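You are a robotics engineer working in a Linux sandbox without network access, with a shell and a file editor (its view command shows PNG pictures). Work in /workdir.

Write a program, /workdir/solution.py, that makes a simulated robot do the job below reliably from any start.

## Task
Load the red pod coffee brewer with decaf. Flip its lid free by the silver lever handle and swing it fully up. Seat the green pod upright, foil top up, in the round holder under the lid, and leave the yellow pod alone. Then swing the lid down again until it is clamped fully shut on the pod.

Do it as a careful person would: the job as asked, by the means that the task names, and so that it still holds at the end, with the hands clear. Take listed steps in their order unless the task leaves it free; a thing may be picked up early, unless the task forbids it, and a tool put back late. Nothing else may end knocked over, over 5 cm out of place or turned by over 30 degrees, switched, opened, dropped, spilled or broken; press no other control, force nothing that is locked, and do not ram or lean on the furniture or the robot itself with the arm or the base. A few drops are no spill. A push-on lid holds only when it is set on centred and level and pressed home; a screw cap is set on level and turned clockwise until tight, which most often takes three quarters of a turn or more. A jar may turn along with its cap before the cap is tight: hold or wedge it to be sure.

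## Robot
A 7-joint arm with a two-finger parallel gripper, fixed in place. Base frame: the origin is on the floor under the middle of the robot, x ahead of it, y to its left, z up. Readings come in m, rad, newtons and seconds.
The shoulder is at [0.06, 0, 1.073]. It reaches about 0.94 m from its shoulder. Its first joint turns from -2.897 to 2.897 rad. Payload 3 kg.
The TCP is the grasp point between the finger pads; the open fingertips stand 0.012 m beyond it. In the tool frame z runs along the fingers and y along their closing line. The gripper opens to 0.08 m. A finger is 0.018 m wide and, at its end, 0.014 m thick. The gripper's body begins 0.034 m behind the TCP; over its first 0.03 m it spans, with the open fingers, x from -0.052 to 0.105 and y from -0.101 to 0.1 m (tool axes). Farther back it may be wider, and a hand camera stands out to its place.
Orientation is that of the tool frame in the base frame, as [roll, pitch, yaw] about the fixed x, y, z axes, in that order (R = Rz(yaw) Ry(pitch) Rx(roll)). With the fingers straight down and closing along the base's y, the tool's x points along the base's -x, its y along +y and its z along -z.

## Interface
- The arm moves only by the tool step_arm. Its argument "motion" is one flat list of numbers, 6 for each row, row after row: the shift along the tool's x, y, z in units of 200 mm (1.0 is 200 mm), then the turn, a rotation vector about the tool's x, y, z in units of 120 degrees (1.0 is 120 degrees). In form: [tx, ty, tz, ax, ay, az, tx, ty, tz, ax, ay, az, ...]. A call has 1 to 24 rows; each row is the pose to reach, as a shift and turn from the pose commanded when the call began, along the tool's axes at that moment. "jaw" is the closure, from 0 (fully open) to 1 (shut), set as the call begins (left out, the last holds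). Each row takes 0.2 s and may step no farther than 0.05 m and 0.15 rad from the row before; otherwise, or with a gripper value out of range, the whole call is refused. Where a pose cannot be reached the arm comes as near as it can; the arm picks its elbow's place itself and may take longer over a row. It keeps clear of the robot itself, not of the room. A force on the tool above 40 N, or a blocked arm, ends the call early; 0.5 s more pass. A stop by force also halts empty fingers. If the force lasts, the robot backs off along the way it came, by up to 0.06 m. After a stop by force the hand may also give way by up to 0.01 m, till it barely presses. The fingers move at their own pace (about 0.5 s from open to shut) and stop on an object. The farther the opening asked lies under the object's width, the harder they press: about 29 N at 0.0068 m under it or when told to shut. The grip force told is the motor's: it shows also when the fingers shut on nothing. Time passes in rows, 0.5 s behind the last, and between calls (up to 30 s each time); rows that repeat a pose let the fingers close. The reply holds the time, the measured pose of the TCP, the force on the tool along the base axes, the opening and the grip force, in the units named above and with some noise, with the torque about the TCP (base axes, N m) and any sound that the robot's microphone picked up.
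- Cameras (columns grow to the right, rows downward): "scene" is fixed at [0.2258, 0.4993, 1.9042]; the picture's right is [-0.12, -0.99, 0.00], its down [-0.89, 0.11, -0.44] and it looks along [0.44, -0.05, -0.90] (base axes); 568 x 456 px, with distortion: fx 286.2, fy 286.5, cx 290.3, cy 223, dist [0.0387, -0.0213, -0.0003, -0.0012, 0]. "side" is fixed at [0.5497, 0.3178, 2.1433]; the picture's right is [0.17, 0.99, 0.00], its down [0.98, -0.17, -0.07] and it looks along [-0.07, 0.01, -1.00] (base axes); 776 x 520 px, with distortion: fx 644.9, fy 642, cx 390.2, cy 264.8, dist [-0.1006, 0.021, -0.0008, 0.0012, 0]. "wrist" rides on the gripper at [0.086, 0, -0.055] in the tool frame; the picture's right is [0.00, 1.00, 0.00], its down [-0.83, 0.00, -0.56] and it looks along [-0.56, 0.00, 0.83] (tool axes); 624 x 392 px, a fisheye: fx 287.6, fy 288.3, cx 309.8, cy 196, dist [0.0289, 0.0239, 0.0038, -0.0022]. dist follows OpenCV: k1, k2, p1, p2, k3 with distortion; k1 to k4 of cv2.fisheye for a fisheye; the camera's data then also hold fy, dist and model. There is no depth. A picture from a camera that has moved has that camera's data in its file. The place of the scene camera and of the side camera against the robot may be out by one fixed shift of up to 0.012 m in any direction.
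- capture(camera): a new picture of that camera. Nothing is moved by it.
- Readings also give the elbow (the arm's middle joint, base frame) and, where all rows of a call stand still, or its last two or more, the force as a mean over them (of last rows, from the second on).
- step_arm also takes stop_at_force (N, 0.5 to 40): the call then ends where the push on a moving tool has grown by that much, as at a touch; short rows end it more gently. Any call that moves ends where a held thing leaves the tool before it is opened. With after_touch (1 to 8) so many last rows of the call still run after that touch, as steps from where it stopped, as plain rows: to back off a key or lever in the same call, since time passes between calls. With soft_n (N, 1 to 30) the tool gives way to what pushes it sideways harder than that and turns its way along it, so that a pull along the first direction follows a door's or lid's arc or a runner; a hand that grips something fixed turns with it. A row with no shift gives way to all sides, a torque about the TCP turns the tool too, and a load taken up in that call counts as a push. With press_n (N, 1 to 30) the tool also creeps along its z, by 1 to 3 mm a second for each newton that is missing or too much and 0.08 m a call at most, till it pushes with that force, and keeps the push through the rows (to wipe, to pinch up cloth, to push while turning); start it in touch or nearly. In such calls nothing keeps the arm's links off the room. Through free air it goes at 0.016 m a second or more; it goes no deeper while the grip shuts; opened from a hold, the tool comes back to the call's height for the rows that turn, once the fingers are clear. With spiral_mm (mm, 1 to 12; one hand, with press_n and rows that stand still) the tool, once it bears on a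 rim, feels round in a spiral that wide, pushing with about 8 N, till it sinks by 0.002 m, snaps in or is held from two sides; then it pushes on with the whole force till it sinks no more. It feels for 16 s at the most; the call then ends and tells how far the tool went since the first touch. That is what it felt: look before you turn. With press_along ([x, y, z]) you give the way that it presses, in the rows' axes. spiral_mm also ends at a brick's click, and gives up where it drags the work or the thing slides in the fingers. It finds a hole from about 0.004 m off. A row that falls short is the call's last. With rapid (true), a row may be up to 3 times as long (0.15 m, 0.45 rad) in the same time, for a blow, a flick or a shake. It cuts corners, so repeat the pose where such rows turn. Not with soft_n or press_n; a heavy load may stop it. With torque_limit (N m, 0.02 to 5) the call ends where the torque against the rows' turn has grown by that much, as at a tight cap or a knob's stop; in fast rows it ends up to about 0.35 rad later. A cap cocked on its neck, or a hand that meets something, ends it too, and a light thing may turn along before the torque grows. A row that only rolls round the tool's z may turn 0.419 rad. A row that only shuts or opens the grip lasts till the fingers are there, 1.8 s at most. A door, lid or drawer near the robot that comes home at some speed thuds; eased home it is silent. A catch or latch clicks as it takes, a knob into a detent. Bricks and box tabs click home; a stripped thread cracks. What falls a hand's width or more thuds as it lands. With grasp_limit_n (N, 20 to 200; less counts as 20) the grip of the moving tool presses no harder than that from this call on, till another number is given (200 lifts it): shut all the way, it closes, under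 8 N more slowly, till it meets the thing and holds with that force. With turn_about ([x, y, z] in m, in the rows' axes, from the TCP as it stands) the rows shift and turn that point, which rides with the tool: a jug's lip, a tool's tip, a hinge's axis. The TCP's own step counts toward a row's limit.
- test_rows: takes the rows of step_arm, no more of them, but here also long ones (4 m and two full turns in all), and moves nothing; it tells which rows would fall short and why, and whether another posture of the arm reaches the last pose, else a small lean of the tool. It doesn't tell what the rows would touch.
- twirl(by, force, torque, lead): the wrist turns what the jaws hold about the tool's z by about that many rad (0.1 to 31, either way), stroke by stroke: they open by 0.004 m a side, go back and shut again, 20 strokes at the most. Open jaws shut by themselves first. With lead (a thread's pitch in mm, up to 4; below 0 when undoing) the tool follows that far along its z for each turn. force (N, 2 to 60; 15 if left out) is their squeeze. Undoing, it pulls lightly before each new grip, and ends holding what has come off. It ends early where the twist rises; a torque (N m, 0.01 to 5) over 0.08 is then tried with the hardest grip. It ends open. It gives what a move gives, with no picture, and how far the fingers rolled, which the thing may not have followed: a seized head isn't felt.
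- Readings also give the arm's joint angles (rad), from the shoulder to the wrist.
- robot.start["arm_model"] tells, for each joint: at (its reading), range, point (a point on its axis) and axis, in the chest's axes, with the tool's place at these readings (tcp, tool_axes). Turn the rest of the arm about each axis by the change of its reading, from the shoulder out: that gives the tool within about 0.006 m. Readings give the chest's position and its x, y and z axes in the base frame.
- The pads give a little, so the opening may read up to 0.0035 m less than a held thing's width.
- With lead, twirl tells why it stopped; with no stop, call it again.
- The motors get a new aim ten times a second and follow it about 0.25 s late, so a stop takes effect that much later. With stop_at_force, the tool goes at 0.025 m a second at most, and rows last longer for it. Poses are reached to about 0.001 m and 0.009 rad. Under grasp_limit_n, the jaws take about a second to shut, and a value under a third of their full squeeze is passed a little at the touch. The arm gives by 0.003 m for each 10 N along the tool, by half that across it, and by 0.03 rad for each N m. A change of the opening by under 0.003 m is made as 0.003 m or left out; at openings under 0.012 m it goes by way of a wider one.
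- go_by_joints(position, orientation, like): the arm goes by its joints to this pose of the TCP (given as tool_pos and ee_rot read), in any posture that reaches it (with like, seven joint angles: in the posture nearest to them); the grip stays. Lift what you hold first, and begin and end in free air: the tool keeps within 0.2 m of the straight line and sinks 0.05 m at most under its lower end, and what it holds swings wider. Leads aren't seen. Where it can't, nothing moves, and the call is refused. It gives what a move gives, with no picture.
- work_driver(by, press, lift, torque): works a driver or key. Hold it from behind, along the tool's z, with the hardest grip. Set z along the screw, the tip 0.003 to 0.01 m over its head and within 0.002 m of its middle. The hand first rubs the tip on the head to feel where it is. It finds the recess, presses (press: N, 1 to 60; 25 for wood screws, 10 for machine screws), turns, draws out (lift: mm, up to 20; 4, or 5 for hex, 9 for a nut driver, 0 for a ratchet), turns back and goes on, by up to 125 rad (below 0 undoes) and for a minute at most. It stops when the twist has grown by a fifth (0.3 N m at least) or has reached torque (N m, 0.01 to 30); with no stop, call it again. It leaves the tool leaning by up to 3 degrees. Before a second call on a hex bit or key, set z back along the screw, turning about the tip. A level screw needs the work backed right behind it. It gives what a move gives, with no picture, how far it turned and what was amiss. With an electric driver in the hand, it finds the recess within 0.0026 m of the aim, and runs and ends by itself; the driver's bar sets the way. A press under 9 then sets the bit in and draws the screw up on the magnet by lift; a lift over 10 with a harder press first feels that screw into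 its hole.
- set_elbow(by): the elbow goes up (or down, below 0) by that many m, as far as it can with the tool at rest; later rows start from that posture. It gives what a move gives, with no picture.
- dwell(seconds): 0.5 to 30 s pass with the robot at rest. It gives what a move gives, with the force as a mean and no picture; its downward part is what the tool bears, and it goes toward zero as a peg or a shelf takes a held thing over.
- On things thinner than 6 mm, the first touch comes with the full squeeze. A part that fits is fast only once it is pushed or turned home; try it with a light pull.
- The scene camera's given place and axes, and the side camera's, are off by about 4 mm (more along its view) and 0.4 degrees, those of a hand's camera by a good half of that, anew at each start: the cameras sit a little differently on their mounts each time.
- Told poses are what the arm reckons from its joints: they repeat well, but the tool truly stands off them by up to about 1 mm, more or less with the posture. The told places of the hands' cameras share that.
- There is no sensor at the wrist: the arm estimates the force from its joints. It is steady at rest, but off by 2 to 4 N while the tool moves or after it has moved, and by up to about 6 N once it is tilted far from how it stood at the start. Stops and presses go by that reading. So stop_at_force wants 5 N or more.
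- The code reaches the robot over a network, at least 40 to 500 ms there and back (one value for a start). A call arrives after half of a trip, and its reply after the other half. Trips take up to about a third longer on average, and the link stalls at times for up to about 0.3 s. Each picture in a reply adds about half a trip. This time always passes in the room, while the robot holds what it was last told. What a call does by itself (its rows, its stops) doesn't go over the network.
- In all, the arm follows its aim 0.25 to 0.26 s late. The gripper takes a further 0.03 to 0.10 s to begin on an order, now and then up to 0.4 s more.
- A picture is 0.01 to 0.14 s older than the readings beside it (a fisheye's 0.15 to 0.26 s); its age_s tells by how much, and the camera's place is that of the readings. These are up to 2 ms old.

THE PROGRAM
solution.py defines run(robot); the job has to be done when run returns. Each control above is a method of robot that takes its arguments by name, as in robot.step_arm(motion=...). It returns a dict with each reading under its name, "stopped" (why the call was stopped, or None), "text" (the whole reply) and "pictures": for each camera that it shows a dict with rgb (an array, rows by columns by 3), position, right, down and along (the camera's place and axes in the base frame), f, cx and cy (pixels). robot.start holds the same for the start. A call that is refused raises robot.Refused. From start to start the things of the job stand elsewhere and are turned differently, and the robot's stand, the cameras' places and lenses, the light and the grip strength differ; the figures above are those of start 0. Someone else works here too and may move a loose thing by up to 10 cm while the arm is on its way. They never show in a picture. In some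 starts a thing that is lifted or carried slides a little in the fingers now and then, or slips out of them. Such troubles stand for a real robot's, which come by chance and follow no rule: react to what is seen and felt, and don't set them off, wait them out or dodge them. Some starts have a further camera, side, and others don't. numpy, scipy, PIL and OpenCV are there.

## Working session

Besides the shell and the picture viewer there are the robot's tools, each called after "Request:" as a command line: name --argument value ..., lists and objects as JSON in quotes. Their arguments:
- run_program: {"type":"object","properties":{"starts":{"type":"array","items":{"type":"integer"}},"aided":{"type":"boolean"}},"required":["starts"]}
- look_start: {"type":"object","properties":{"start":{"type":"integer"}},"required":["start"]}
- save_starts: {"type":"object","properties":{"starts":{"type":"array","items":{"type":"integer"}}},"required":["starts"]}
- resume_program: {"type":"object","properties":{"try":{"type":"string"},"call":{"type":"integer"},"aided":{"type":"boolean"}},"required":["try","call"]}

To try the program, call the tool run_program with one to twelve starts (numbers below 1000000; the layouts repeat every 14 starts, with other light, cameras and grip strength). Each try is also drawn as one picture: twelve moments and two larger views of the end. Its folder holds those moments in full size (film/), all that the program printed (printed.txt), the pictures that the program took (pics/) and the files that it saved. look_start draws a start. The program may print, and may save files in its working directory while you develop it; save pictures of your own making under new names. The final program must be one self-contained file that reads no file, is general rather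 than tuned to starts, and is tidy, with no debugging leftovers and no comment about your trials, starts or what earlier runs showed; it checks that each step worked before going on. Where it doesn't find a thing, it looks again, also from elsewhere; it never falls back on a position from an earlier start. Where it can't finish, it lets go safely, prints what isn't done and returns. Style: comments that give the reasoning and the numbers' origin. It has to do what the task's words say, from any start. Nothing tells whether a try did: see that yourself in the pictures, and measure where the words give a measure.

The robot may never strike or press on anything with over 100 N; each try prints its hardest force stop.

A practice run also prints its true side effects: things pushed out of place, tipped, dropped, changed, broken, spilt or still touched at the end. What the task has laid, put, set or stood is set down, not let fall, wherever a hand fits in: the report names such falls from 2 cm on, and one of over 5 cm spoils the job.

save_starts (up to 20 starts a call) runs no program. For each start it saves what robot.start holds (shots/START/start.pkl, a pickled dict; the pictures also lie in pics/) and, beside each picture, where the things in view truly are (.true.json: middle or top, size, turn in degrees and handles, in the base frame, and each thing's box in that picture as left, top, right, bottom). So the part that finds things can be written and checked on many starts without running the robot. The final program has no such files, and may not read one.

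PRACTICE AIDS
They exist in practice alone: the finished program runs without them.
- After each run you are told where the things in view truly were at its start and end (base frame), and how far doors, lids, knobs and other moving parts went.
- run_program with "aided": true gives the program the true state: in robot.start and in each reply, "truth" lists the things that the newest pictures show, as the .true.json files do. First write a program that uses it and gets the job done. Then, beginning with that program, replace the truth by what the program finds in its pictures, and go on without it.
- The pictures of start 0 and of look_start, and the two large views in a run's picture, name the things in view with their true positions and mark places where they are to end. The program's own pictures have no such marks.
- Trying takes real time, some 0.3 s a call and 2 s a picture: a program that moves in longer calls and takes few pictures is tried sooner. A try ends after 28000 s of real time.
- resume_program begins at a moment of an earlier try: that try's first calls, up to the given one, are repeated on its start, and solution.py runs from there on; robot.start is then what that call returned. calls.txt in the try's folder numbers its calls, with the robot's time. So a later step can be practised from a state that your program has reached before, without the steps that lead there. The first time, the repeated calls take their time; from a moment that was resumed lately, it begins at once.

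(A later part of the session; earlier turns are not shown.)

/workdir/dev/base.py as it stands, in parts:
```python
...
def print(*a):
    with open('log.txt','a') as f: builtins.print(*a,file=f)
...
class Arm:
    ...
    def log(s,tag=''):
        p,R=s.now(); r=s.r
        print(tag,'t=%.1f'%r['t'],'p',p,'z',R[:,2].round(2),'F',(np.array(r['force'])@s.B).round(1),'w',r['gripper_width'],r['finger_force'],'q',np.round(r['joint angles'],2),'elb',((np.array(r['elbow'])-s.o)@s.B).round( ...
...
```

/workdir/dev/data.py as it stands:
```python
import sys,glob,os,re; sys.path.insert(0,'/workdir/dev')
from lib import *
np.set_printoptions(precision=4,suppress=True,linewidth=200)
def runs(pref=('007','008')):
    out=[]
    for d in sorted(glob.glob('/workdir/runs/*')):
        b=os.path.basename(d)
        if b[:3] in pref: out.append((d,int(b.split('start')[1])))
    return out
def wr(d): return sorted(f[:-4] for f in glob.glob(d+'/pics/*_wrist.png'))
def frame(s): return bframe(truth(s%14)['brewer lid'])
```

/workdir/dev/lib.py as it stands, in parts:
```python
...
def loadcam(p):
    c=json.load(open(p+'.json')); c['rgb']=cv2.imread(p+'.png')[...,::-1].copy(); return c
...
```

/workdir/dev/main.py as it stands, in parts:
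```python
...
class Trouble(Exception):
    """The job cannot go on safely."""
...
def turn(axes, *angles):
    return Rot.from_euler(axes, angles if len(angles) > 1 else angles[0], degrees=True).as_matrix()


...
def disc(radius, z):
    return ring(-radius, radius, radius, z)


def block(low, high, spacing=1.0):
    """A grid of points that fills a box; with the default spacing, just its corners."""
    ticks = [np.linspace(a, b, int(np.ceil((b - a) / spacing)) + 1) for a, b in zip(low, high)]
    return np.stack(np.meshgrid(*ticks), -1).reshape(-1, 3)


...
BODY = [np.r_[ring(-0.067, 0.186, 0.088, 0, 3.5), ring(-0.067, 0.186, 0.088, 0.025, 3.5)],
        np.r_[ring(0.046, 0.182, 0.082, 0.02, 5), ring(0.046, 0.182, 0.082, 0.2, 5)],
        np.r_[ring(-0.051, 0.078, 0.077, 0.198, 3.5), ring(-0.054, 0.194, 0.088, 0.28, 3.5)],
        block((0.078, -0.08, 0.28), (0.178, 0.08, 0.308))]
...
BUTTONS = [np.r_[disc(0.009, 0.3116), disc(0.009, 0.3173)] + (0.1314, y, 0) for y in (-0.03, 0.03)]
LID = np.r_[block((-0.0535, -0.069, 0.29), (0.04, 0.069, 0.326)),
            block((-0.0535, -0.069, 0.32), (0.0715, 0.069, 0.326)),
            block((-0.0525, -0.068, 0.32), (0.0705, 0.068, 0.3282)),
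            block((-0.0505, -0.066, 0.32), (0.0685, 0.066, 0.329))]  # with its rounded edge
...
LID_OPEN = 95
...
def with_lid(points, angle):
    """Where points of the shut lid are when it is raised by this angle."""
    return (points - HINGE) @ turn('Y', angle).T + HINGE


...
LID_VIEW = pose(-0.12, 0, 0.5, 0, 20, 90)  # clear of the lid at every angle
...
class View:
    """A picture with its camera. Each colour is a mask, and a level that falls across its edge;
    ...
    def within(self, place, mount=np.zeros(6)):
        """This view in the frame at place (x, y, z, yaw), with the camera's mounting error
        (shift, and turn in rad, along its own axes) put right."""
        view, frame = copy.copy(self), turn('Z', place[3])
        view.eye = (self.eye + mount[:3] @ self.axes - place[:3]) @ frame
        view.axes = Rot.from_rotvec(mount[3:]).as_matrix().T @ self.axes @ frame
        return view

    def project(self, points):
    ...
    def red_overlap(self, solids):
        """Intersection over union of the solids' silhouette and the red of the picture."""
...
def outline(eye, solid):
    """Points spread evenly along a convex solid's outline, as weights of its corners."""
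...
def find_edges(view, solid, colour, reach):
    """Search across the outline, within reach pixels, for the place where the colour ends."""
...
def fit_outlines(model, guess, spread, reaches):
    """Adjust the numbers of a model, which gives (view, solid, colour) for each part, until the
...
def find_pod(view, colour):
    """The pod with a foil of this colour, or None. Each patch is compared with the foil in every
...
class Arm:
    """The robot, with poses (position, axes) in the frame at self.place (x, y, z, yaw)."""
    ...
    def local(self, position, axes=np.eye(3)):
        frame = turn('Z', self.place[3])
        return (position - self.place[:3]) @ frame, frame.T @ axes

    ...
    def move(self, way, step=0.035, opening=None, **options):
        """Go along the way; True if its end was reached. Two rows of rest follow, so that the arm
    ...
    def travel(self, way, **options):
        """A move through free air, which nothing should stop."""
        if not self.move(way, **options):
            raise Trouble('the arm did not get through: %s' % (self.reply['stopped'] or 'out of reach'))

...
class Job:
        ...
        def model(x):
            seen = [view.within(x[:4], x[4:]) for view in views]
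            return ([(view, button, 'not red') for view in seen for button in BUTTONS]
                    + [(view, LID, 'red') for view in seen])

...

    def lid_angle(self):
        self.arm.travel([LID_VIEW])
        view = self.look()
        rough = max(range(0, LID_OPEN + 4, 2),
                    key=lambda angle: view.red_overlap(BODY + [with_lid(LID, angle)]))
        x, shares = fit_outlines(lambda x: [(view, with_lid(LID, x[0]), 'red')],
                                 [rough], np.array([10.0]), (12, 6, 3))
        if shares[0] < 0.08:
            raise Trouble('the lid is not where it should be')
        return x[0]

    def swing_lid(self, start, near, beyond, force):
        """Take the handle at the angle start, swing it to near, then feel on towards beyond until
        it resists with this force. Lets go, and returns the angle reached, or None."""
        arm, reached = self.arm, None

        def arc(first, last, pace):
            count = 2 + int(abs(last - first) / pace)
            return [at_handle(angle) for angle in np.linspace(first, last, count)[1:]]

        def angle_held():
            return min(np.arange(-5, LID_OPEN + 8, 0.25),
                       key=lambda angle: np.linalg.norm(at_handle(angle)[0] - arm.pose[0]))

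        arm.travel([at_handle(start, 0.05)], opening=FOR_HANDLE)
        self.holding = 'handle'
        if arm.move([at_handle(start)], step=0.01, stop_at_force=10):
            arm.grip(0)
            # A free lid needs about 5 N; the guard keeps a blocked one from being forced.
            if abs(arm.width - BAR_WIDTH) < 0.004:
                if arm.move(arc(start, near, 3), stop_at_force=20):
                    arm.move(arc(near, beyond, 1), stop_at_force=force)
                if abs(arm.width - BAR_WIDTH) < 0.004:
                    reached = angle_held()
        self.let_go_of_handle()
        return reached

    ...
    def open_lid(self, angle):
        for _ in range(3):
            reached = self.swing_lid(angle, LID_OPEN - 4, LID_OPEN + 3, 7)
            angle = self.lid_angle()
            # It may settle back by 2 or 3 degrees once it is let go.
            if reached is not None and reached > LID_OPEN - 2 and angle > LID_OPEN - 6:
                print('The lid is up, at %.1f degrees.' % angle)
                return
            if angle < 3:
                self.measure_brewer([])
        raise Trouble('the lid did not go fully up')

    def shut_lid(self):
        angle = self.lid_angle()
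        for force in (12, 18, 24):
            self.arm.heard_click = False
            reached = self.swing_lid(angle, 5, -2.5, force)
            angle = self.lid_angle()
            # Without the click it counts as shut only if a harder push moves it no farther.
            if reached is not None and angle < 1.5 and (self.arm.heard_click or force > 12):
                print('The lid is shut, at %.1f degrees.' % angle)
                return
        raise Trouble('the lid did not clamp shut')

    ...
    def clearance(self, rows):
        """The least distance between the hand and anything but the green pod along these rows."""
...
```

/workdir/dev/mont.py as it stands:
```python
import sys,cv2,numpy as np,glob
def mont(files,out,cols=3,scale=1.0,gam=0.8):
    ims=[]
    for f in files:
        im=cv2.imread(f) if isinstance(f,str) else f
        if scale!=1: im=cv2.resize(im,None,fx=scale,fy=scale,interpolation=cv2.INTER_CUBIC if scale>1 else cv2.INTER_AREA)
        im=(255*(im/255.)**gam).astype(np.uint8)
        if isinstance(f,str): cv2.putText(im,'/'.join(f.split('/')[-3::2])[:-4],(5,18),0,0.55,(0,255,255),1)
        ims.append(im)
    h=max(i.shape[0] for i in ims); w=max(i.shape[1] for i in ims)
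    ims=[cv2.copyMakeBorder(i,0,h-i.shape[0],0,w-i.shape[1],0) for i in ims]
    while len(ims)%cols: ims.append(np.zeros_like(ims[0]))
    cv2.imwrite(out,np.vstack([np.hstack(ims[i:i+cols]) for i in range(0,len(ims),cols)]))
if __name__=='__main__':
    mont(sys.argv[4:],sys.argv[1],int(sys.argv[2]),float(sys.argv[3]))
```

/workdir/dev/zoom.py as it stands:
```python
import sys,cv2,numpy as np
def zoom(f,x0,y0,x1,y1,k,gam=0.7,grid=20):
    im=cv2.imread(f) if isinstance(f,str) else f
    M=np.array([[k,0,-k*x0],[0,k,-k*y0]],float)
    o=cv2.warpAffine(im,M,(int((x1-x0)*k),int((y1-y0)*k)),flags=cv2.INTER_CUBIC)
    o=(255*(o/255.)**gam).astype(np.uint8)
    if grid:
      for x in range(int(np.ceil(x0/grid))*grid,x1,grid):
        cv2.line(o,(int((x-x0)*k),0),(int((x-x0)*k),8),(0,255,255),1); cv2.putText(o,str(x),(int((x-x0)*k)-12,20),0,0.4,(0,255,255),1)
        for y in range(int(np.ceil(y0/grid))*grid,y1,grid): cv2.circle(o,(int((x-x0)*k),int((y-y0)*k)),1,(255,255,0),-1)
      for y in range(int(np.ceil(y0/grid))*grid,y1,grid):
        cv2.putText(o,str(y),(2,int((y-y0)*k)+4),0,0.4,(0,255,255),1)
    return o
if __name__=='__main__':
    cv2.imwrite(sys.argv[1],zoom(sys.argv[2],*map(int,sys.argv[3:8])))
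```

```bash
cd /workdir/dev; cat > t10.py <<'E'
from data import *
import main as m, time
from mont import mont
G,MM=pickle.load(open('/tmp/cal.pkl','rb')); ims=[]; C=[]
for d,s in runs(('007','008')):
    o,R=frame(s); tp=np.r_[o[:2],0.9,np.degrees(np.arctan2(R[1,0],R[0,0]))]; tp[:3]+=R@MM[s][6:9]
    L=open(d+'/log.txt').read(); pods=[np.array(x.split(),float)+[0,0,0.0215-0.9] for x in re.findall(r'POD t=\S+ \[([^]]*)\]',L)]
    fs=wr(d)[8:]; out=[]
    V=lambda i:m.View(loadcam(fs[i])).within(tp,MM[s][:6])
    for i in (0,1,-1):
        t=time.time(); v=V(i); p=m.find_pod(v,'green'); y=m.find_pod(v,'yellow')
        out.append((None if p is None else ((p.top-pods[i])*1e3).round(1),p and round(p.lean), y and (y.top*1e3).round()))
    print(s,*out,round(time.time()-t,2))
    v=V(-4); top=pods[-4]
    cup=lambda x:np.r_[m.disc(x[0],x[1]),m.disc(x[2],-0.004)]+top
    x,sh=m.fit_outlines(lambda x:[(v,cup(x),'pale')],[0.0165,-0.0415,0.0215],np.array([0.003]*3),(12,6,3,3)); C.append(np.r_[x,sh])
    im=loadcam(fs[-4])['rgb'][...,::-1].copy(); im=cv2.resize(im,None,fx=2,fy=2)
    for p in m.find_edges(v,cup(x),'pale',3)[2]: cv2.circle(im,tuple(np.round(p*2+.5).astype(int)),2,(0,255,0),-1)
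    ims.append(im[340:740,420:820])
print(np.array(C),np.mean(C,0)); mont(ims[:8],'/tmp/a.png',4)
E
python t10.py | sed 's/array//g; s/  */ /g'
```

```text
3 (([-0.4, -0.3, -0. ]), 0, ([-236., 294., 42.])) (([-0.2, -0.1, -0.1]), 0, ([-236., 293., 42.])) (([-0.3, -0.1, 0. ]), 0, None) 0.04
10 (([ 0.3, 0.1, -0. ]), 0, ([-236., 294., 42.])) (([-0.1, 0.2, -0. ]), 0, ([-236., 294., 42.])) (([-1.2, -0.2, 0.6]), 0, None) 0.08
11 (([ 0.7, -1. , -0. ]), 0, ([-236., 294., 42.])) (([-0. , 0.2, 0.2]), 1, None) (([-1.3, -0.7, 0.5]), 0, None) 0.04
12 (([-0.1, -0.1, -0. ]), 0, ([-236., 294., 42.])) (([-0.4, 1. , -0.1]), 0, None) (([-0.5, -0.1, 0.2]), 0, None) 0.03
13 (([ 0.2, -0.3, -0. ]), 0, ([-236., 294., 42.])) (([ 0.1, -0.1, -0. ]), 0, ([-236., 294., 42.])) (([-0.8, 0.3, 0.5]), 0, None) 0.04
15 (None, None, ([-236., 294., 41.])) (([-0.2, 0. , -0.1]), 0, ([-236., 294., 42.])) (([-0.3, -0.1, 0.2]), 0, None) 0.04
18 (([-0.7, -0.3, -0. ]), 0, ([-236., 294., 42.])) (([-0.1, 0.2, 0.1]), 0, ([-236., 294., 42.])) (([-0.7, -0.2, 0.3]), 0, None) 0.07
5 (([ 0.1, -0.3, -0. ]), 0, ([-235., 295., 42.])) (([ 0.2, -0.2, -0. ]), 0, None) (([-1.7, 0.4, 0.3]), 0, None) 0.04
6 (([-0.4, -0.1, -0. ]), 0, ([-236., 294., 42.])) (([31.2, 3.3, 0.1]), 0, None) (([-1.3, 0.5, -0.1]), 0, None) 0.04
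8 (([ 0. , -1.1, -0. ]), 0, ([-236., 294., 42.])) (([-0.1, -0.4, -0. ]), 0, ([-235., 295., 42.])) (([-0.8, -0.2, 0.5]), 0, None) 0.04
9 (([-0.8, -0.6, -0. ]), 0, ([-237., 294., 41.])) (([-0.4, 0.1, -0. ]), 0, None) (([0.8, 0.1, 0. ]), 0, None) 0.04
[[ 0.017 -0.0417 0.0214 0.7344]
 [ 0.017 -0.0419 0.0213 0.7344]
 [ 0.0172 -0.0422 0.0217 0.7031]
 [ 0.017 -0.0419 0.0215 0.7031]
 [ 0.0169 -0.0415 0.0213 0.7344]
 [ 0.017 -0.0426 0.0216 0.6875]
 [ 0.017 -0.0416 0.021 0.6094]
 [ 0.017 -0.0426 0.0215 0.6875]
 [ 0.0169 -0.042 0.0214 0.7188]
 [ 0.0168 -0.0424 0.0215 0.7188]
 [ 0.0169 -0.0423 0.0214 0.7188]] [ 0.017 -0.0421 0.0214 0.7045]
```

View /tmp/a.png

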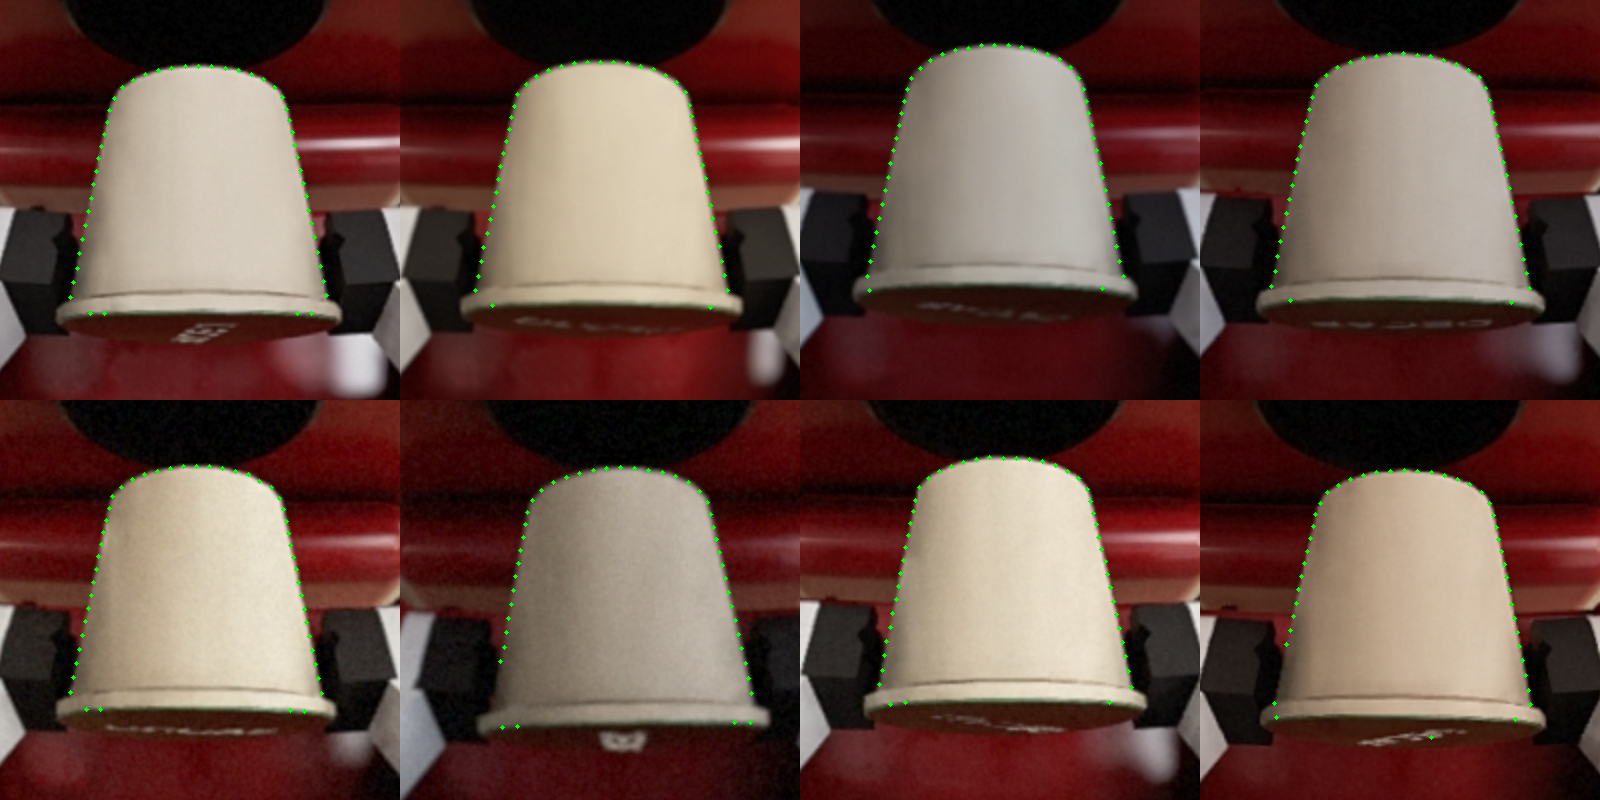

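```bash
cd /workdir; sed -i 's/^CUP = .*/CUP = np.r_[disc(0.017, -0.042), disc(0.0214, -0.004)]/' dev/main.py
cat > dev/tail.py <<'E'


# ---- development logging
import inspect, re
np.set_printoptions(precision=4,suppress=True,linewidth=250)
def _log(*a):
    with open('log.txt','a') as f: print(*a,file=f)
_send=Arm.send
def send(self,motion,**kw):
    _send(self,motion,**kw); r=self.reply; p,R=self.pose; B=turn('Z',self.place[3])
    who=[f.function for f in inspect.stack()[1:6] if f.function not in ('move','travel','run','<lambda>')][:2]
    _log('/'.join(who),'t=%.1f'%r['t'],'p',p,'F',(np.array(r['force'])@B).round(1),'w',r['gripper_width'],'q',np.round(r['joint angles'],2),'elb',self.local(np.array(r['elbow']))[0].round(2),(r['stopped'] or '')[:70],re.findall(r'heard.*',r['text']))
Arm.send=send
_fit=fit_outlines
def fit_outlines(model,guess,spread,reaches):
    x,s=_fit(model,guess,spread,reaches); _log('   FIT',inspect.stack()[1].function,model(x)[0][2],np.array(guess,float),'->',x,s.round(2)); return x,s
_plan=Job.plan
def plan(self,options):
    r=_plan(self,options); _log('   PLAN',r.goal[0],r.heading,r.tilt,'room',round(self.clearance([r.goal]),4)); return r
Job.plan=plan
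E
cat dev/main.py dev/tail.py > solution.py
```

```text
(no output)
```

Request:
run_program --starts '[20]'

```text
start 20: the program ran to its end; ended at 153 s after 71 calls; force stops 0; side effects: none; picture: runs/009_start20/film.png
truly, at the start (base frame, m): brewer lid middle [0.625, 0.378, 1.213], turned to -0.0 degrees (shut 0.0, open 95.0); decaf pod middle [0.439, 0.476, 0.92], turned 115.0 degrees; brewer pod holder top [0.63, 0.383, 1.179], turned -45.0 degrees
truly, at the end (base frame, m): brewer lid middle [0.628, 0.378, 1.213], turned to -0.0 degrees (shut 0.0, open 95.0); decaf pod middle [0.632, 0.382, 1.201], turned 130.0 degrees; brewer pod holder top [0.633, 0.383, 1.179], turned -44.0 degrees; small cup button middle [0.704, 0.498, 1.214], slid to -0.0 (shut 0.0, open 0.004); large cup button middle [0.747, 0.456, 1.214], slid to -0.0 (shut 0.0, open 0.004); back window middle [0.638, 0.005, 1.315], slid to 0.0 (shut 0.0, open 0.36); back window lock middle [0.631, -0.001, 1.573], turned to 0.0 degrees (shut 0.0, open 100.0); pod coffee brewer middle [0.698, 0.449, 1.055], turned -44.0 degrees
truly, parts that move: brewer lid turns from 0 (shut) to 95 (open) degrees: -0 at the start, -0 to 95 on the way, -0 at the end; back window slides from 0 (shut) to 360 (open) mm: 0 at the start, 0 to 0 on the way, 0 at the end; back window lock turns from 0 (shut) to 100 (open) degrees: 0 at the start, 0 to 0 on the way, 0 at the end; small cup button slides from 0 (shut) to 4 (open) mm: -0 at the start, -0 to -0 on the way, -0 at the end; large cup button slides from 0 (shut) to 4 (open) mm: -0 at the start, -0 to -0 on the way, -0 at the end
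The lid is up, at 95.8 degrees.
The pod is seated, 1.5 mm from the middle.
Not done: shutting the lid (the lid did not clamp shut).
```

```bash
cd /workdir; cat runs/009_start20/log.txt | sed 's/  */ /g; s/\[ /[/g; s/ q \[[^]]*\]//; s/stopped in row//; s/the force on the tool changed by as much as was ask.*\[/TOUCH [/' | cut -c1-230
```

```text
find_brewer/<module> t=3.4 p [0.4024 0.2349 1.3696] F [-0.6 1.5 0.2] w 0.08 elb [0.06 -0.04 1.4 ] []
find_brewer/<module> t=5.7 p [0.4019 0.2338 1.3705] F [0.4 -0.2 0.1] w 0.08 elb [0.04 -0.1 1.38] []
measure_brewer/find_brewer t=8.6 p [-0.0602 0.0002 0.4502] F [-0.4 -0.1 0.7] w 0.08 elb [-0.52 0.12 0.47] []
measure_brewer/find_brewer t=11.9 p [-0.0702 0.0198 0.4399] F [0.5 -0.4 0.4] w 0.08 elb [-0.55 0.12 0.48] []
measure_brewer/find_brewer t=17.6 p [-0.0695 -0.0201 0.4397] F [-0.1 0.8 1. ] w 0.08 elb [-0.54 0.13 0.48] []
measure_brewer/find_brewer t=19.9 p [-0.1202 0.0001 0.4108] F [-1.3 -0.6 1.2] w 0.08 elb [-0.72 0.07 0.5 ] []
 FIT measure_brewer not red [0.6283 0.3812 0.898 44.9348 0. 0. 0. 0. 0. 0. ] -> [0.631 0.3831 0.898 45.0251 -0.0011 -0.0001 0.0007 -0.0028 -0.0002 -0.0013] [0.62 0.64 0.77 0.91 0.83 0.89 0.56 0.66 0.33 0.3 0.38 0.27]
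swing_lid/open_lid t=21.9 p [-0.1191 -0.0001 0.3351] F [-1.3 -0.7 -0.2] w 0.0241 elb [-0.71 0.06 0.49] []
swing_lid/open_lid t=24.8 p [-0.0853 0.0002 0.3015] F [-2.6 -0.4 0. ] w 0.0241 elb [-0.67 0.07 0.5 ] []
grip/swing_lid t=26.9 p [-0.0848 0.0003 0.3021] F [0.6 1.3 2.5] w 0.0119 elb [-0.67 0.07 0.5 ] []
swing_lid/open_lid t=35.2 p [-0.0204 -0.0001 0.4589] F [-4.7 -0.8 2. ] w 0.0119 elb [-0.62 0.1 0.5 ] []
swing_lid/open_lid t=39.3 p [0.0502 -0.0001 0.4849] F [-2.8 -0.1 0.8] w 0.0116 elb [-0.54 0.14 0.47] []
swing_lid/open_lid t=41.4 p [0.0621 -0.0002 0.4864] F [-4. -0.6 -0.1] w 0.0116 elb [-0.52 0.15 0.46]  7: TOUCH []
grip/let_go_of_handle t=43.1 p [0.0621 -0.0001 0.4888] F [-3.3 -0.4 3.2] w 0.0232 elb [-0.52 0.15 0.46] []
let_go_of_handle/swing_lid t=44.8 p [0.0213 -0.0005 0.515 ] F [-2.6 -0.2 0.4] w 0.0235 elb [-0.57 0.13 0.48] []
lid_angle/open_lid t=46.8 p [-0.12 0.0006 0.4995] F [-1.1 0. -0.5] w 0.0235 elb [-0.62 0.1 0.5 ] []
 FIT lid_angle red [94.] -> [95.7952] [0.31]
measure_holder/load_pod t=51.1 p [-0.0441 0.0001 0.4251] F [-0.9 -0.1 0.9] w 0.0676 elb [-0.53 0.13 0.47] []
 FIT measure_holder not red [0. 0.] -> [-0.001 -0.0001] [0.69]
search/load_pod t=53.9 p [-0.2214 0.1495 0.3598] F [0.6 1.8 0.5] w 0.0676 elb [-0.65 0.1 0.5 ] []
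 FIT find_pod yellow [-0.2371 0.2937 0.0415 0. 0. 0. ] -> [-0.2368 0.2941 0.0415 0.0008 -0.0002 0.0002] [1.]
 FIT find_pod green [-0.071 0.1996 0.0415 0. 0. 0. ] -> [-0.0703 0.2 0.0415 0.0005 0.0018 -0.2122] [1.]
 PLAN [-0.0703 0.2 0.0355] -15 22 room 0.021
pick_up/load_pod t=58.5 p [-0.0714 0.2007 0.1002] F [-1.1 -0.1 0.5] w 0.0676 elb [-0.55 0.16 0.48] []
 FIT find_pod green [-0.0727 0.2022 0.0415 0. 0. 0. ] -> [-0.0695 0.2014 0.0415 -0.0033 -0.006 0.0221] [1.]
grasp/pick_up t=62.4 p [-0.069 0.201 0.0355] F [-0.8 -1.6 1.1] w 0.0676 elb [-0.52 0.19 0.46] []
grip/grasp t=65.3 p [-0.069 0.201 0.0357] F [-0.8 -1.1 1.3] w 0.0461 elb [-0.52 0.19 0.46] []
carry/grasp t=67.0 p [-0.0701 0.2002 0.1005] F [-1.3 0.6 -0.2] w 0.0461 elb [-0.55 0.17 0.48] []
carry/grasp t=68.8 p [-0.1702 0.1999 0.1005] F [-0.5 0.1 0.5] w 0.0461 elb [-0.63 0.12 0.5 ] []
carry/grasp t=72.1 p [-0.1705 0.2006 0.3596] F [-0.7 -0.4 0.6] w 0.0461 elb [-0.7 0.08 0.5 ] []
carry/seat t=74.5 p [-0.17 0.0495 0.37 ] F [-0.7 0.1 0.6] w 0.0461 elb [-0.72 0.04 0.48] []
carry/seat t=77.2 p [-0.0011 0.001 0.3707] F [-0.8 0. 0. ] w 0.0461 elb [-0.52 0.15 0.46] []
 FIT pod_in_hand pale [0. 0. 0. 0.] -> [0.0016 0.0002 -0.0006 5.4865] [0.83]
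carry/seat t=78.7 p [-0.0008 0.0001 0.3462] F [-0.6 -0.7 0.7] w 0.0461 elb [-0.52 0.16 0.46] []
seat/load_pod t=81.3 p [-0.0007 -0.0003 0.3183] F [-0.5 0.4 0.8] w 0.0461 elb [-0.53 0.16 0.47]  10: TOUCH []
grip/seat t=83.0 p [-0.0007 -0.0003 0.3183] F [-0.2 -0.5 0.3] w 0.0621 elb [-0.53 0.16 0.47] []
seat/load_pod t=84.8 p [-0.0015 -0.0002 0.3703] F [-0.4 -0.3 -0.7] w 0.0621 elb [-0.52 0.15 0.46] []
seat/load_pod t=86.3 p [-0.0451 -0. 0.4247] F [-0.1 -0.1 -0.3] w 0.0679 elb [-0.53 0.14 0.47] []
 FIT find_pod green [-0.0028 -0.0001 0.322 0. 0. 0. ] -> [-0.0025 0.0001 0.3234 0.0026 -0.0071 0.0002] [1.]
lid_angle/shut_lid t=90.2 p [-0.1195 -0.0001 0.5 ] F [-1.7 0.3 -0.8] w 0.0679 elb [-0.62 0.1 0.49] []
 FIT lid_angle red [94.] -> [95.4072] [0.31]
swing_lid/shut_lid t=92.5 p [0.0219 0.0006 0.5143] F [-2.1 -1.2 0.4] w 0.0319 elb [-0.56 0.14 0.48] []
swing_lid/shut_lid t=95.5 p [0.0605 -0.001 0.4885] F [-3.1 -2.4 3.9] w 0.0238 elb [-0.52 0.16 0.46] []
grip/swing_lid t=97.6 p [0.0632 0.0007 0.4848] F [-1.2 0.6 0.1] w 0.0116 elb [-0.52 0.16 0.46] []
swing_lid/shut_lid t=105.9 p [-0.0773 -0.0007 0.3911] F [-0.7 3.1 0.4] w 0.0116 elb [-0.68 0.05 0.49] []
swing_lid/shut_lid t=110.1 p [-0.088 -0.0012 0.3133] F [-1.7 0.3 0.4] w 0.0116 elb [-0.68 0.05 0.49] []
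swing_lid/shut_lid t=112.4 p [-0.0866 -0.0012 0.3034] F [-7.1 -2.4 0.4] w 0.0116 elb [-0.67 0.05 0.49]  8: TOUCH ['heard: click']
grip/let_go_of_handle t=114.1 p [-0.0862 0.0006 0.303 ] F [-2.8 -1.6 -0.1] w 0.0238 elb [-0.67 0.05 0.49] []
let_go_of_handle/swing_lid t=115.8 p [-0.121 0.0005 0.3387] F [-1.2 -0.5 -0.7] w 0.0238 elb [-0.72 0.04 0.49] []
lid_angle/shut_lid t=117.8 p [-0.12 0.0004 0.4999] F [-1.3 0.1 -0.2] w 0.0238 elb [-0.62 0.1 0.5 ] []
 FIT lid_angle red [0.] -> [1.8796] [0.25]
swing_lid/shut_lid t=120.2 p [-0.1207 0.0002 0.3408] F [-1.9 -1.3 -0.2] w 0.0238 elb [-0.72 0.04 0.48] []
swing_lid/shut_lid t=123.2 p [-0.0863 0.0001 0.3065] F [-2. -0.7 0.9] w 0.0238 elb [-0.67 0.05 0.49] []
grip/swing_lid t=125.2 p [-0.0873 0.0002 0.3061] F [-7.1 0.3 0.3] w 0.0116 elb [-0.67 0.05 0.49] []
swing_lid/shut_lid t=126.7 p [-0.0882 -0.0001 0.3146] F [-9.1 -0.1 -3.5] w 0.0116 elb [-0.68 0.05 0.49] []
swing_lid/shut_lid t=129.3 p [-0.0843 -0.0006 0.3028] F [-2.8 0.4 0.3] w 0.0119 elb [-0.67 0.05 0.49]  10: TOUCH []
grip/let_go_of_handle t=130.8 p [-0.0839 -0.0009 0.3031] F [-3. 1. 0.] w 0.0238 elb [-0.67 0.05 0.49] []
let_go_of_handle/swing_lid t=132.5 p [-0.1198 -0.0008 0.3374] F [-1.6 -0.9 -1. ] w 0.0238 elb [-0.71 0.04 0.49] []
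lid_angle/shut_lid t=134.5 p [-0.1194 0.0004 0.4999] F [-0.4 -0.4 0.2] w 0.0238 elb [-0.62 0.1 0.49] []
 FIT lid_angle red [0.] -> [2.1187] [0.22]
swing_lid/shut_lid t=136.9 p [-0.1205 0.0004 0.3418] F [-1. -0.1 -0.4] w 0.0238 elb [-0.72 0.04 0.48] []
swing_lid/shut_lid t=139.9 p [-0.0865 -0.0001 0.307 ] F [-2. -0.4 0.6] w 0.0238 elb [-0.67 0.05 0.49] []
grip/swing_lid t=141.9 p [-0.087 -0.0001 0.3065] F [-4.9 0.9 -0.2] w 0.0116 elb [-0.67 0.05 0.49] []
swing_lid/shut_lid t=143.3 p [-0.0884 -0.0001 0.3147] F [-8.9 0. -3.5] w 0.0116 elb [-0.68 0.05 0.49] []
swing_lid/shut_lid t=146.9 p [-0.0838 -0.0009 0.3036] F [-6.8 -0.1 15. ] w 0.0116 elb [-0.67 0.05 0.49] []
grip/let_go_of_handle t=149.0 p [-0.0838 -0.0009 0.3036] F [-1.7 -0.1 0.5] w 0.0235 elb [-0.67 0.05 0.49] []
let_go_of_handle/swing_lid t=150.6 p [-0.1178 -0.0003 0.3309] F [-1.6 -0.8 0.2] w 0.0235 elb [-0.71 0.04 0.49] []
lid_angle/shut_lid t=152.7 p [-0.1192 0. 0.4999] F [-1.1 -0.2 0.4] w 0.0235 elb [-0.61 0.1 0.49] []
 FIT lid_angle red [2.] -> [2.4596] [0.22]
```

```bash
cd /workdir/dev; head -c 700 ../runs/009_start20/calls.txt; cat > t11.py <<'E'
from data import *
import main as m
from mont import mont
from zoom import zoom
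d='/workdir/runs/009_start20'; fs=wr(d); print([os.path.basename(f) for f in fs])
pl=np.array([0.631,0.3831,0.898,45.0251]); mo=np.array([-0.0011,-0.0001,0.0007,-0.0028,-0.0002,-0.0013]); ims=[]
for i,al in ((5,0),(6,95),(12,95),(13,0)):
    c=loadcam(fs[i]); v=m.View(c).within(pl,mo); im=cv2.resize(c['rgb'][...,::-1],None,fx=2,fy=2); S=m.with_lid(m.LID,al)
    for p in v.project(m.outline(v.eye,S)@S): cv2.circle(im,tuple(np.round(p*2+.5).astype(int)),1,(255,255,0),-1)
    for p in m.find_edges(v,S,'red',5)[2]: cv2.circle(im,tuple(np.round(p*2+.5).astype(int)),2,(0,255,0),-1)
    ims.append(im[:600,400:1200])
ims+=[zoom(fs[2]+'.png',150,255,250,330,8,grid=10),zoom(fs[3]+'.png',390,255,490,330,8,grid=10)]
mont(ims,'/tmp/a.png',2)
E
python t11.py
```

```text
1 3.4 s step_arm
2 5.7 s step_arm
3 5.8 s capture
4 8.6 s step_arm
5 8.8 s capture
6 11.9 s step_arm
7 12.1 s capture
8 17.6 s step_arm
9 17.8 s capture
10 19.9 s step_arm
11 20.1 s capture
12 21.9 s step_arm
13 24.8 s step_arm
14 26.9 s step_arm
15 35.2 s step_arm
16 39.3 s step_arm
17 41.4 s step_arm
18 43.1 s step_arm
19 44.8 s step_arm
20 46.8 s step_arm
21 47.0 s capture
22 51.1 s step_arm
23 51.3 s capture
24 53.9 s step_arm
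25 54.0 s capture
26 58.5 s step_arm
27 58.7 s capture
28 62.4 s step_arm
29 65.3 s step_arm
30 67.0 s step_arm
31 68.8 s step_arm
32 72.1 s step_arm
33 74.5 s step_arm
34 77.2 s step_arm
35 77.3 s capture
36 78.7 s step_arm
37 81.3 s step_arm
38 83.0 s step_arm
39['000_wrist', '004_wrist', '006_wrist', '009_wrist', '012_wrist', '014_wrist', '028_wrist', '030_wrist', '033_wrist', '035_wrist', '046_wrist', '053_wrist', '056_wrist', '070_wrist', '082_wrist', '093_wrist']
```

View /tmp/a.png

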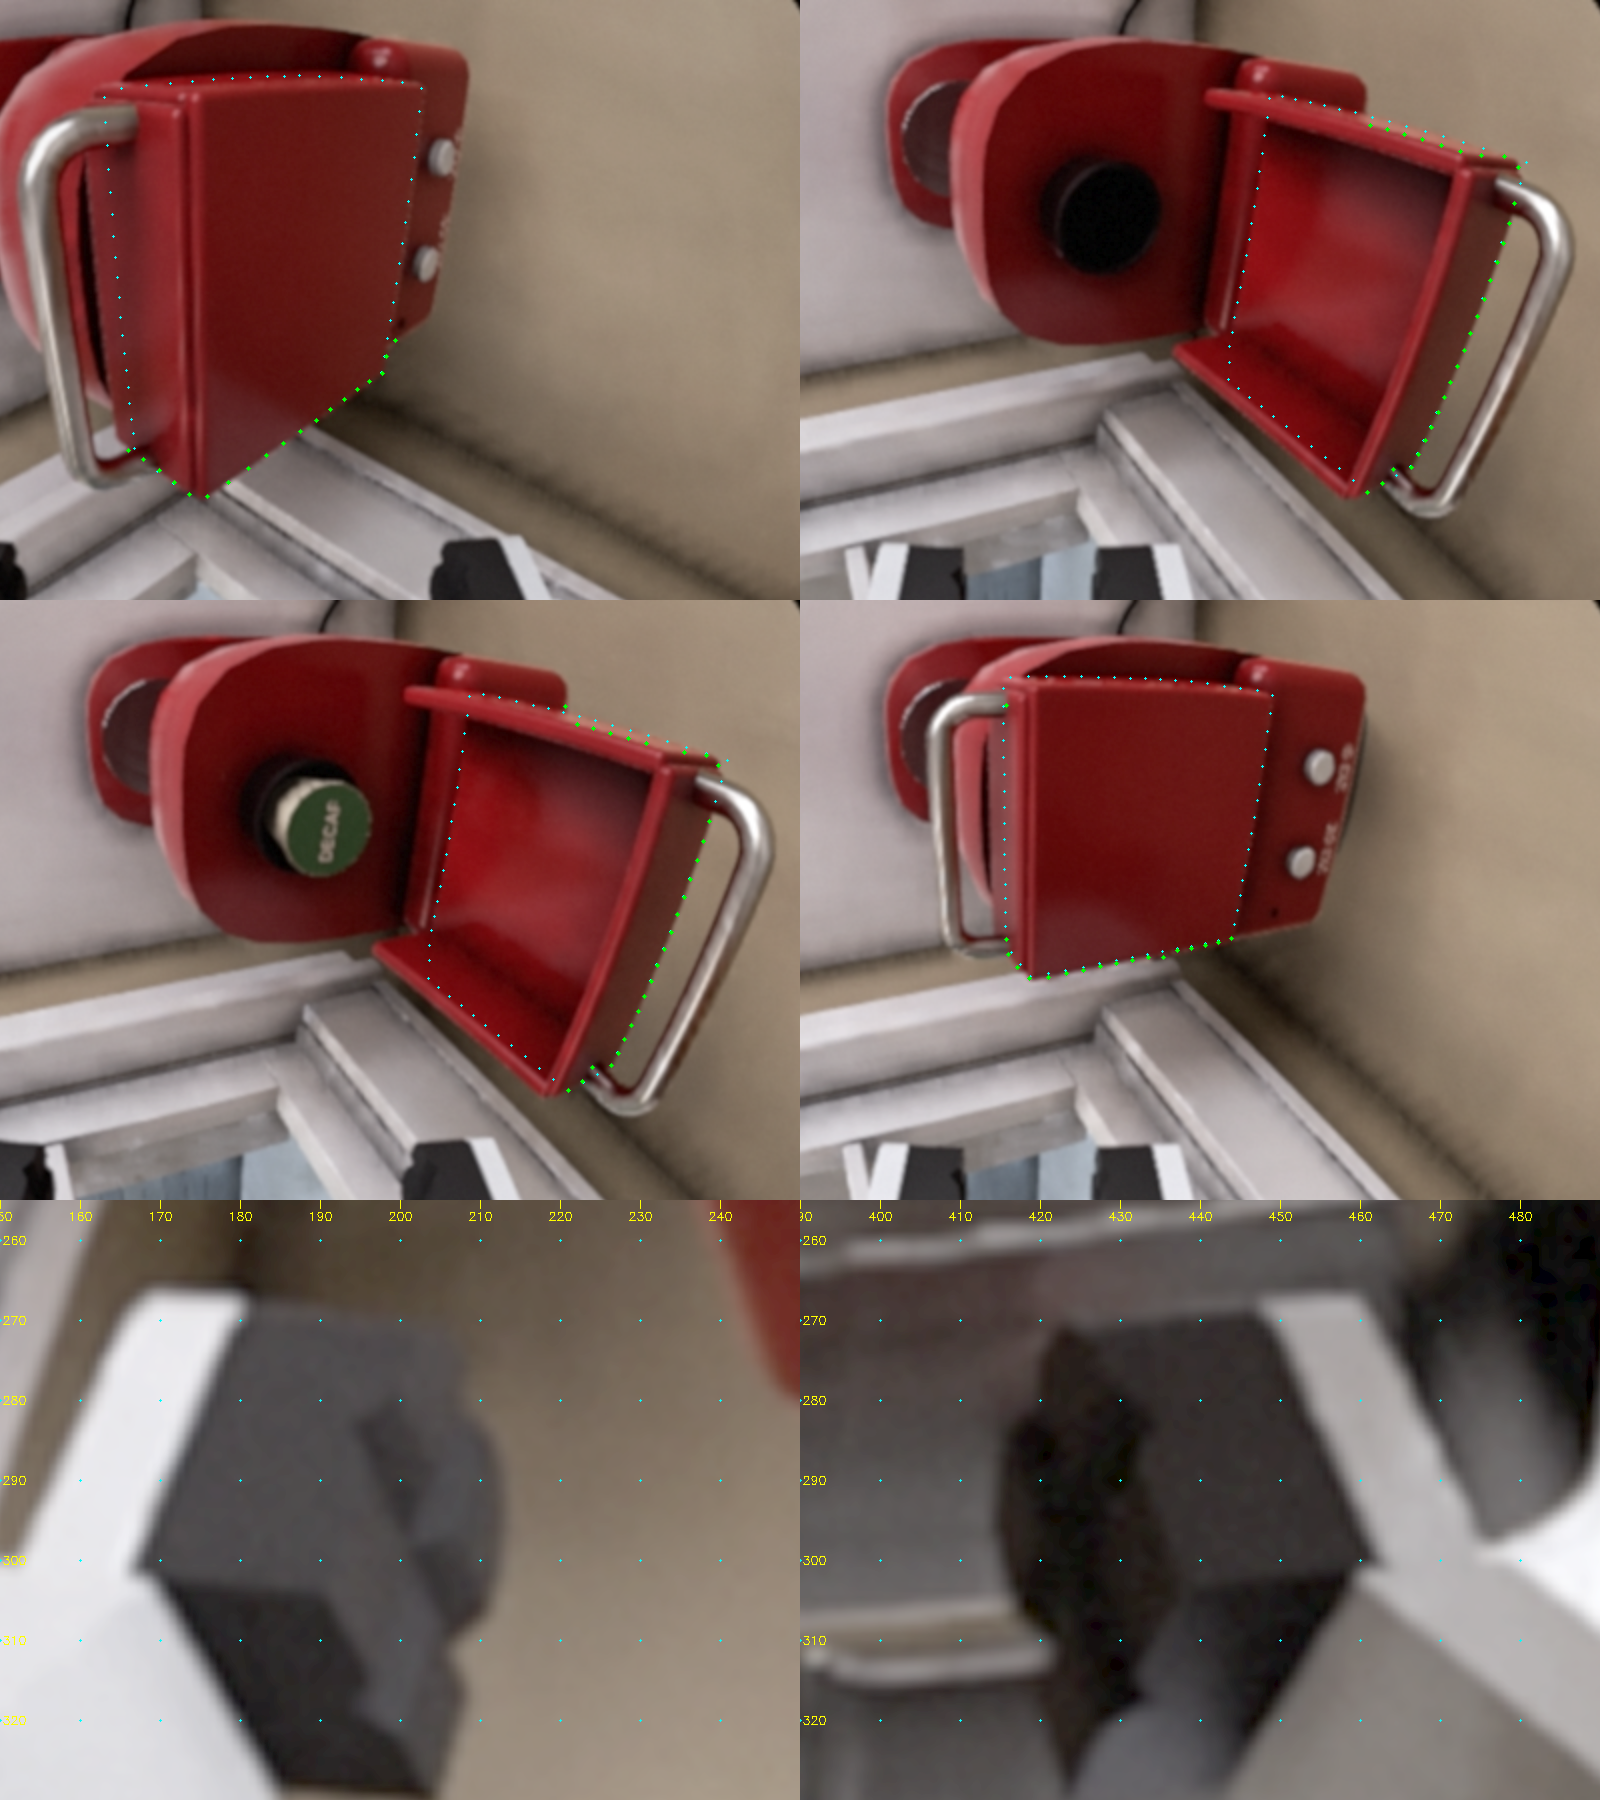

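```bash
cd /workdir; python - <<'E'
s=open('dev/main.py').read()
s=s.replace("LID = np.r_[block((-0.0535, -0.069, 0.29), (0.04, 0.069, 0.326)),","LID = np.r_[block((-0.0535, -0.068, 0.282), (0.06, 0.068, 0.326)),")
old=s[s.index("    def lid_angle(self):"):s.index("    def swing_lid(self")]
new='''    def lid_angle(self):
        """Measure the lid. The brewer stands loose and may have slid a little, so its place is
        fitted anew: by the buttons while they show, else by the lid's own edges."""
        arm = self.arm
        arm.travel([LID_VIEW])
        view = self.picture()
        seen = view.within(arm.place, self.mount)
        rough = max(range(0, LID_OPEN + 4, 2),
                    key=lambda angle: seen.red_overlap(BODY + [with_lid(LID, angle)]))

        def model(x):
            seen = view.within(arm.place + (x[1], x[2], 0, x[3]), self.mount)
            return [(seen, with_lid(LID, x[0]), 'red')] + [
                (seen, button, 'not red') for button in BUTTONS if rough < 20]

        x, shares = fit_outlines(model, [rough, 0, 0, 0], np.array([10, 0.001, 0.001, 0.3]),
                                 (12, 6, 3))
        if shares[0] < 0.12:
            raise Trouble('the lid is not where it should be')
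        return x[0]

'''
s=s.replace(old,new)
s=s.replace("""                if arm.move(arc(start, near, 3), stop_at_force=20):
                    arm.move(arc(near, beyond, 1), stop_at_force=force)""","""                if arm.move(arc(start, near, 3), stop_at_force=20):
                    arm.move(arc(near, beyond, 1), stop_at_force=force)""")
s=s.replace("self.swing_lid(angle, 5, -2.5, force)","self.swing_lid(angle, min(angle, 5), -2.5, force)")
s=s.replace("self.swing_lid(angle, LID_OPEN - 4,","self.swing_lid(angle, max(angle, LID_OPEN - 4),")
open('dev/main.py','w').write(s)
t=open('dev/tail.py').read()
t=t.replace("    _send(self,motion,**kw); r=self.reply;","""    mp=lambda r:(np.array(r['tool_pos']),Rot.from_euler('xyz',r['ee_rot']).as_matrix())
    c=getattr(self,'cmd',None) or mp(self.reply); row=np.array(motion)[-1]
    c=(c[0]+c[1]@row[:3]*0.2,c[1]@Rot.from_rotvec(row[3:]*120,degrees=True).as_matrix())
    _send(self,motion,**kw); n=mp(self.reply); self.cmd=n if self.reply['stopped'] else c
    _log('      E',(1000*(n[0]-c[0])@turn('Z',self.place[3])).round(1),(1000*Rot.from_matrix(n[1]@c[1].T).as_rotvec()@turn('Z',self.place[3])).round(1))
    r=self.reply;""")
t+='''_pic=Job.picture
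_reads=[]
def picture(self,camera='wrist'):
    import pickle,inspect
    _reads.append((inspect.stack()[1].function+'/'+inspect.stack()[2].function,camera,{k:self.arm.reply[k] for k in ('tool_pos','ee_rot','gripper_width')},self.arm.place.copy(),self.mount.copy())); pickle.dump(_reads,open('reads.pkl','wb'))
    return _pic(self,camera)
Job.picture=picture
'''
open('dev/tail.py','w').write(t)
E
cat dev/main.py dev/tail.py > solution.py
```

```text
(no output)
```

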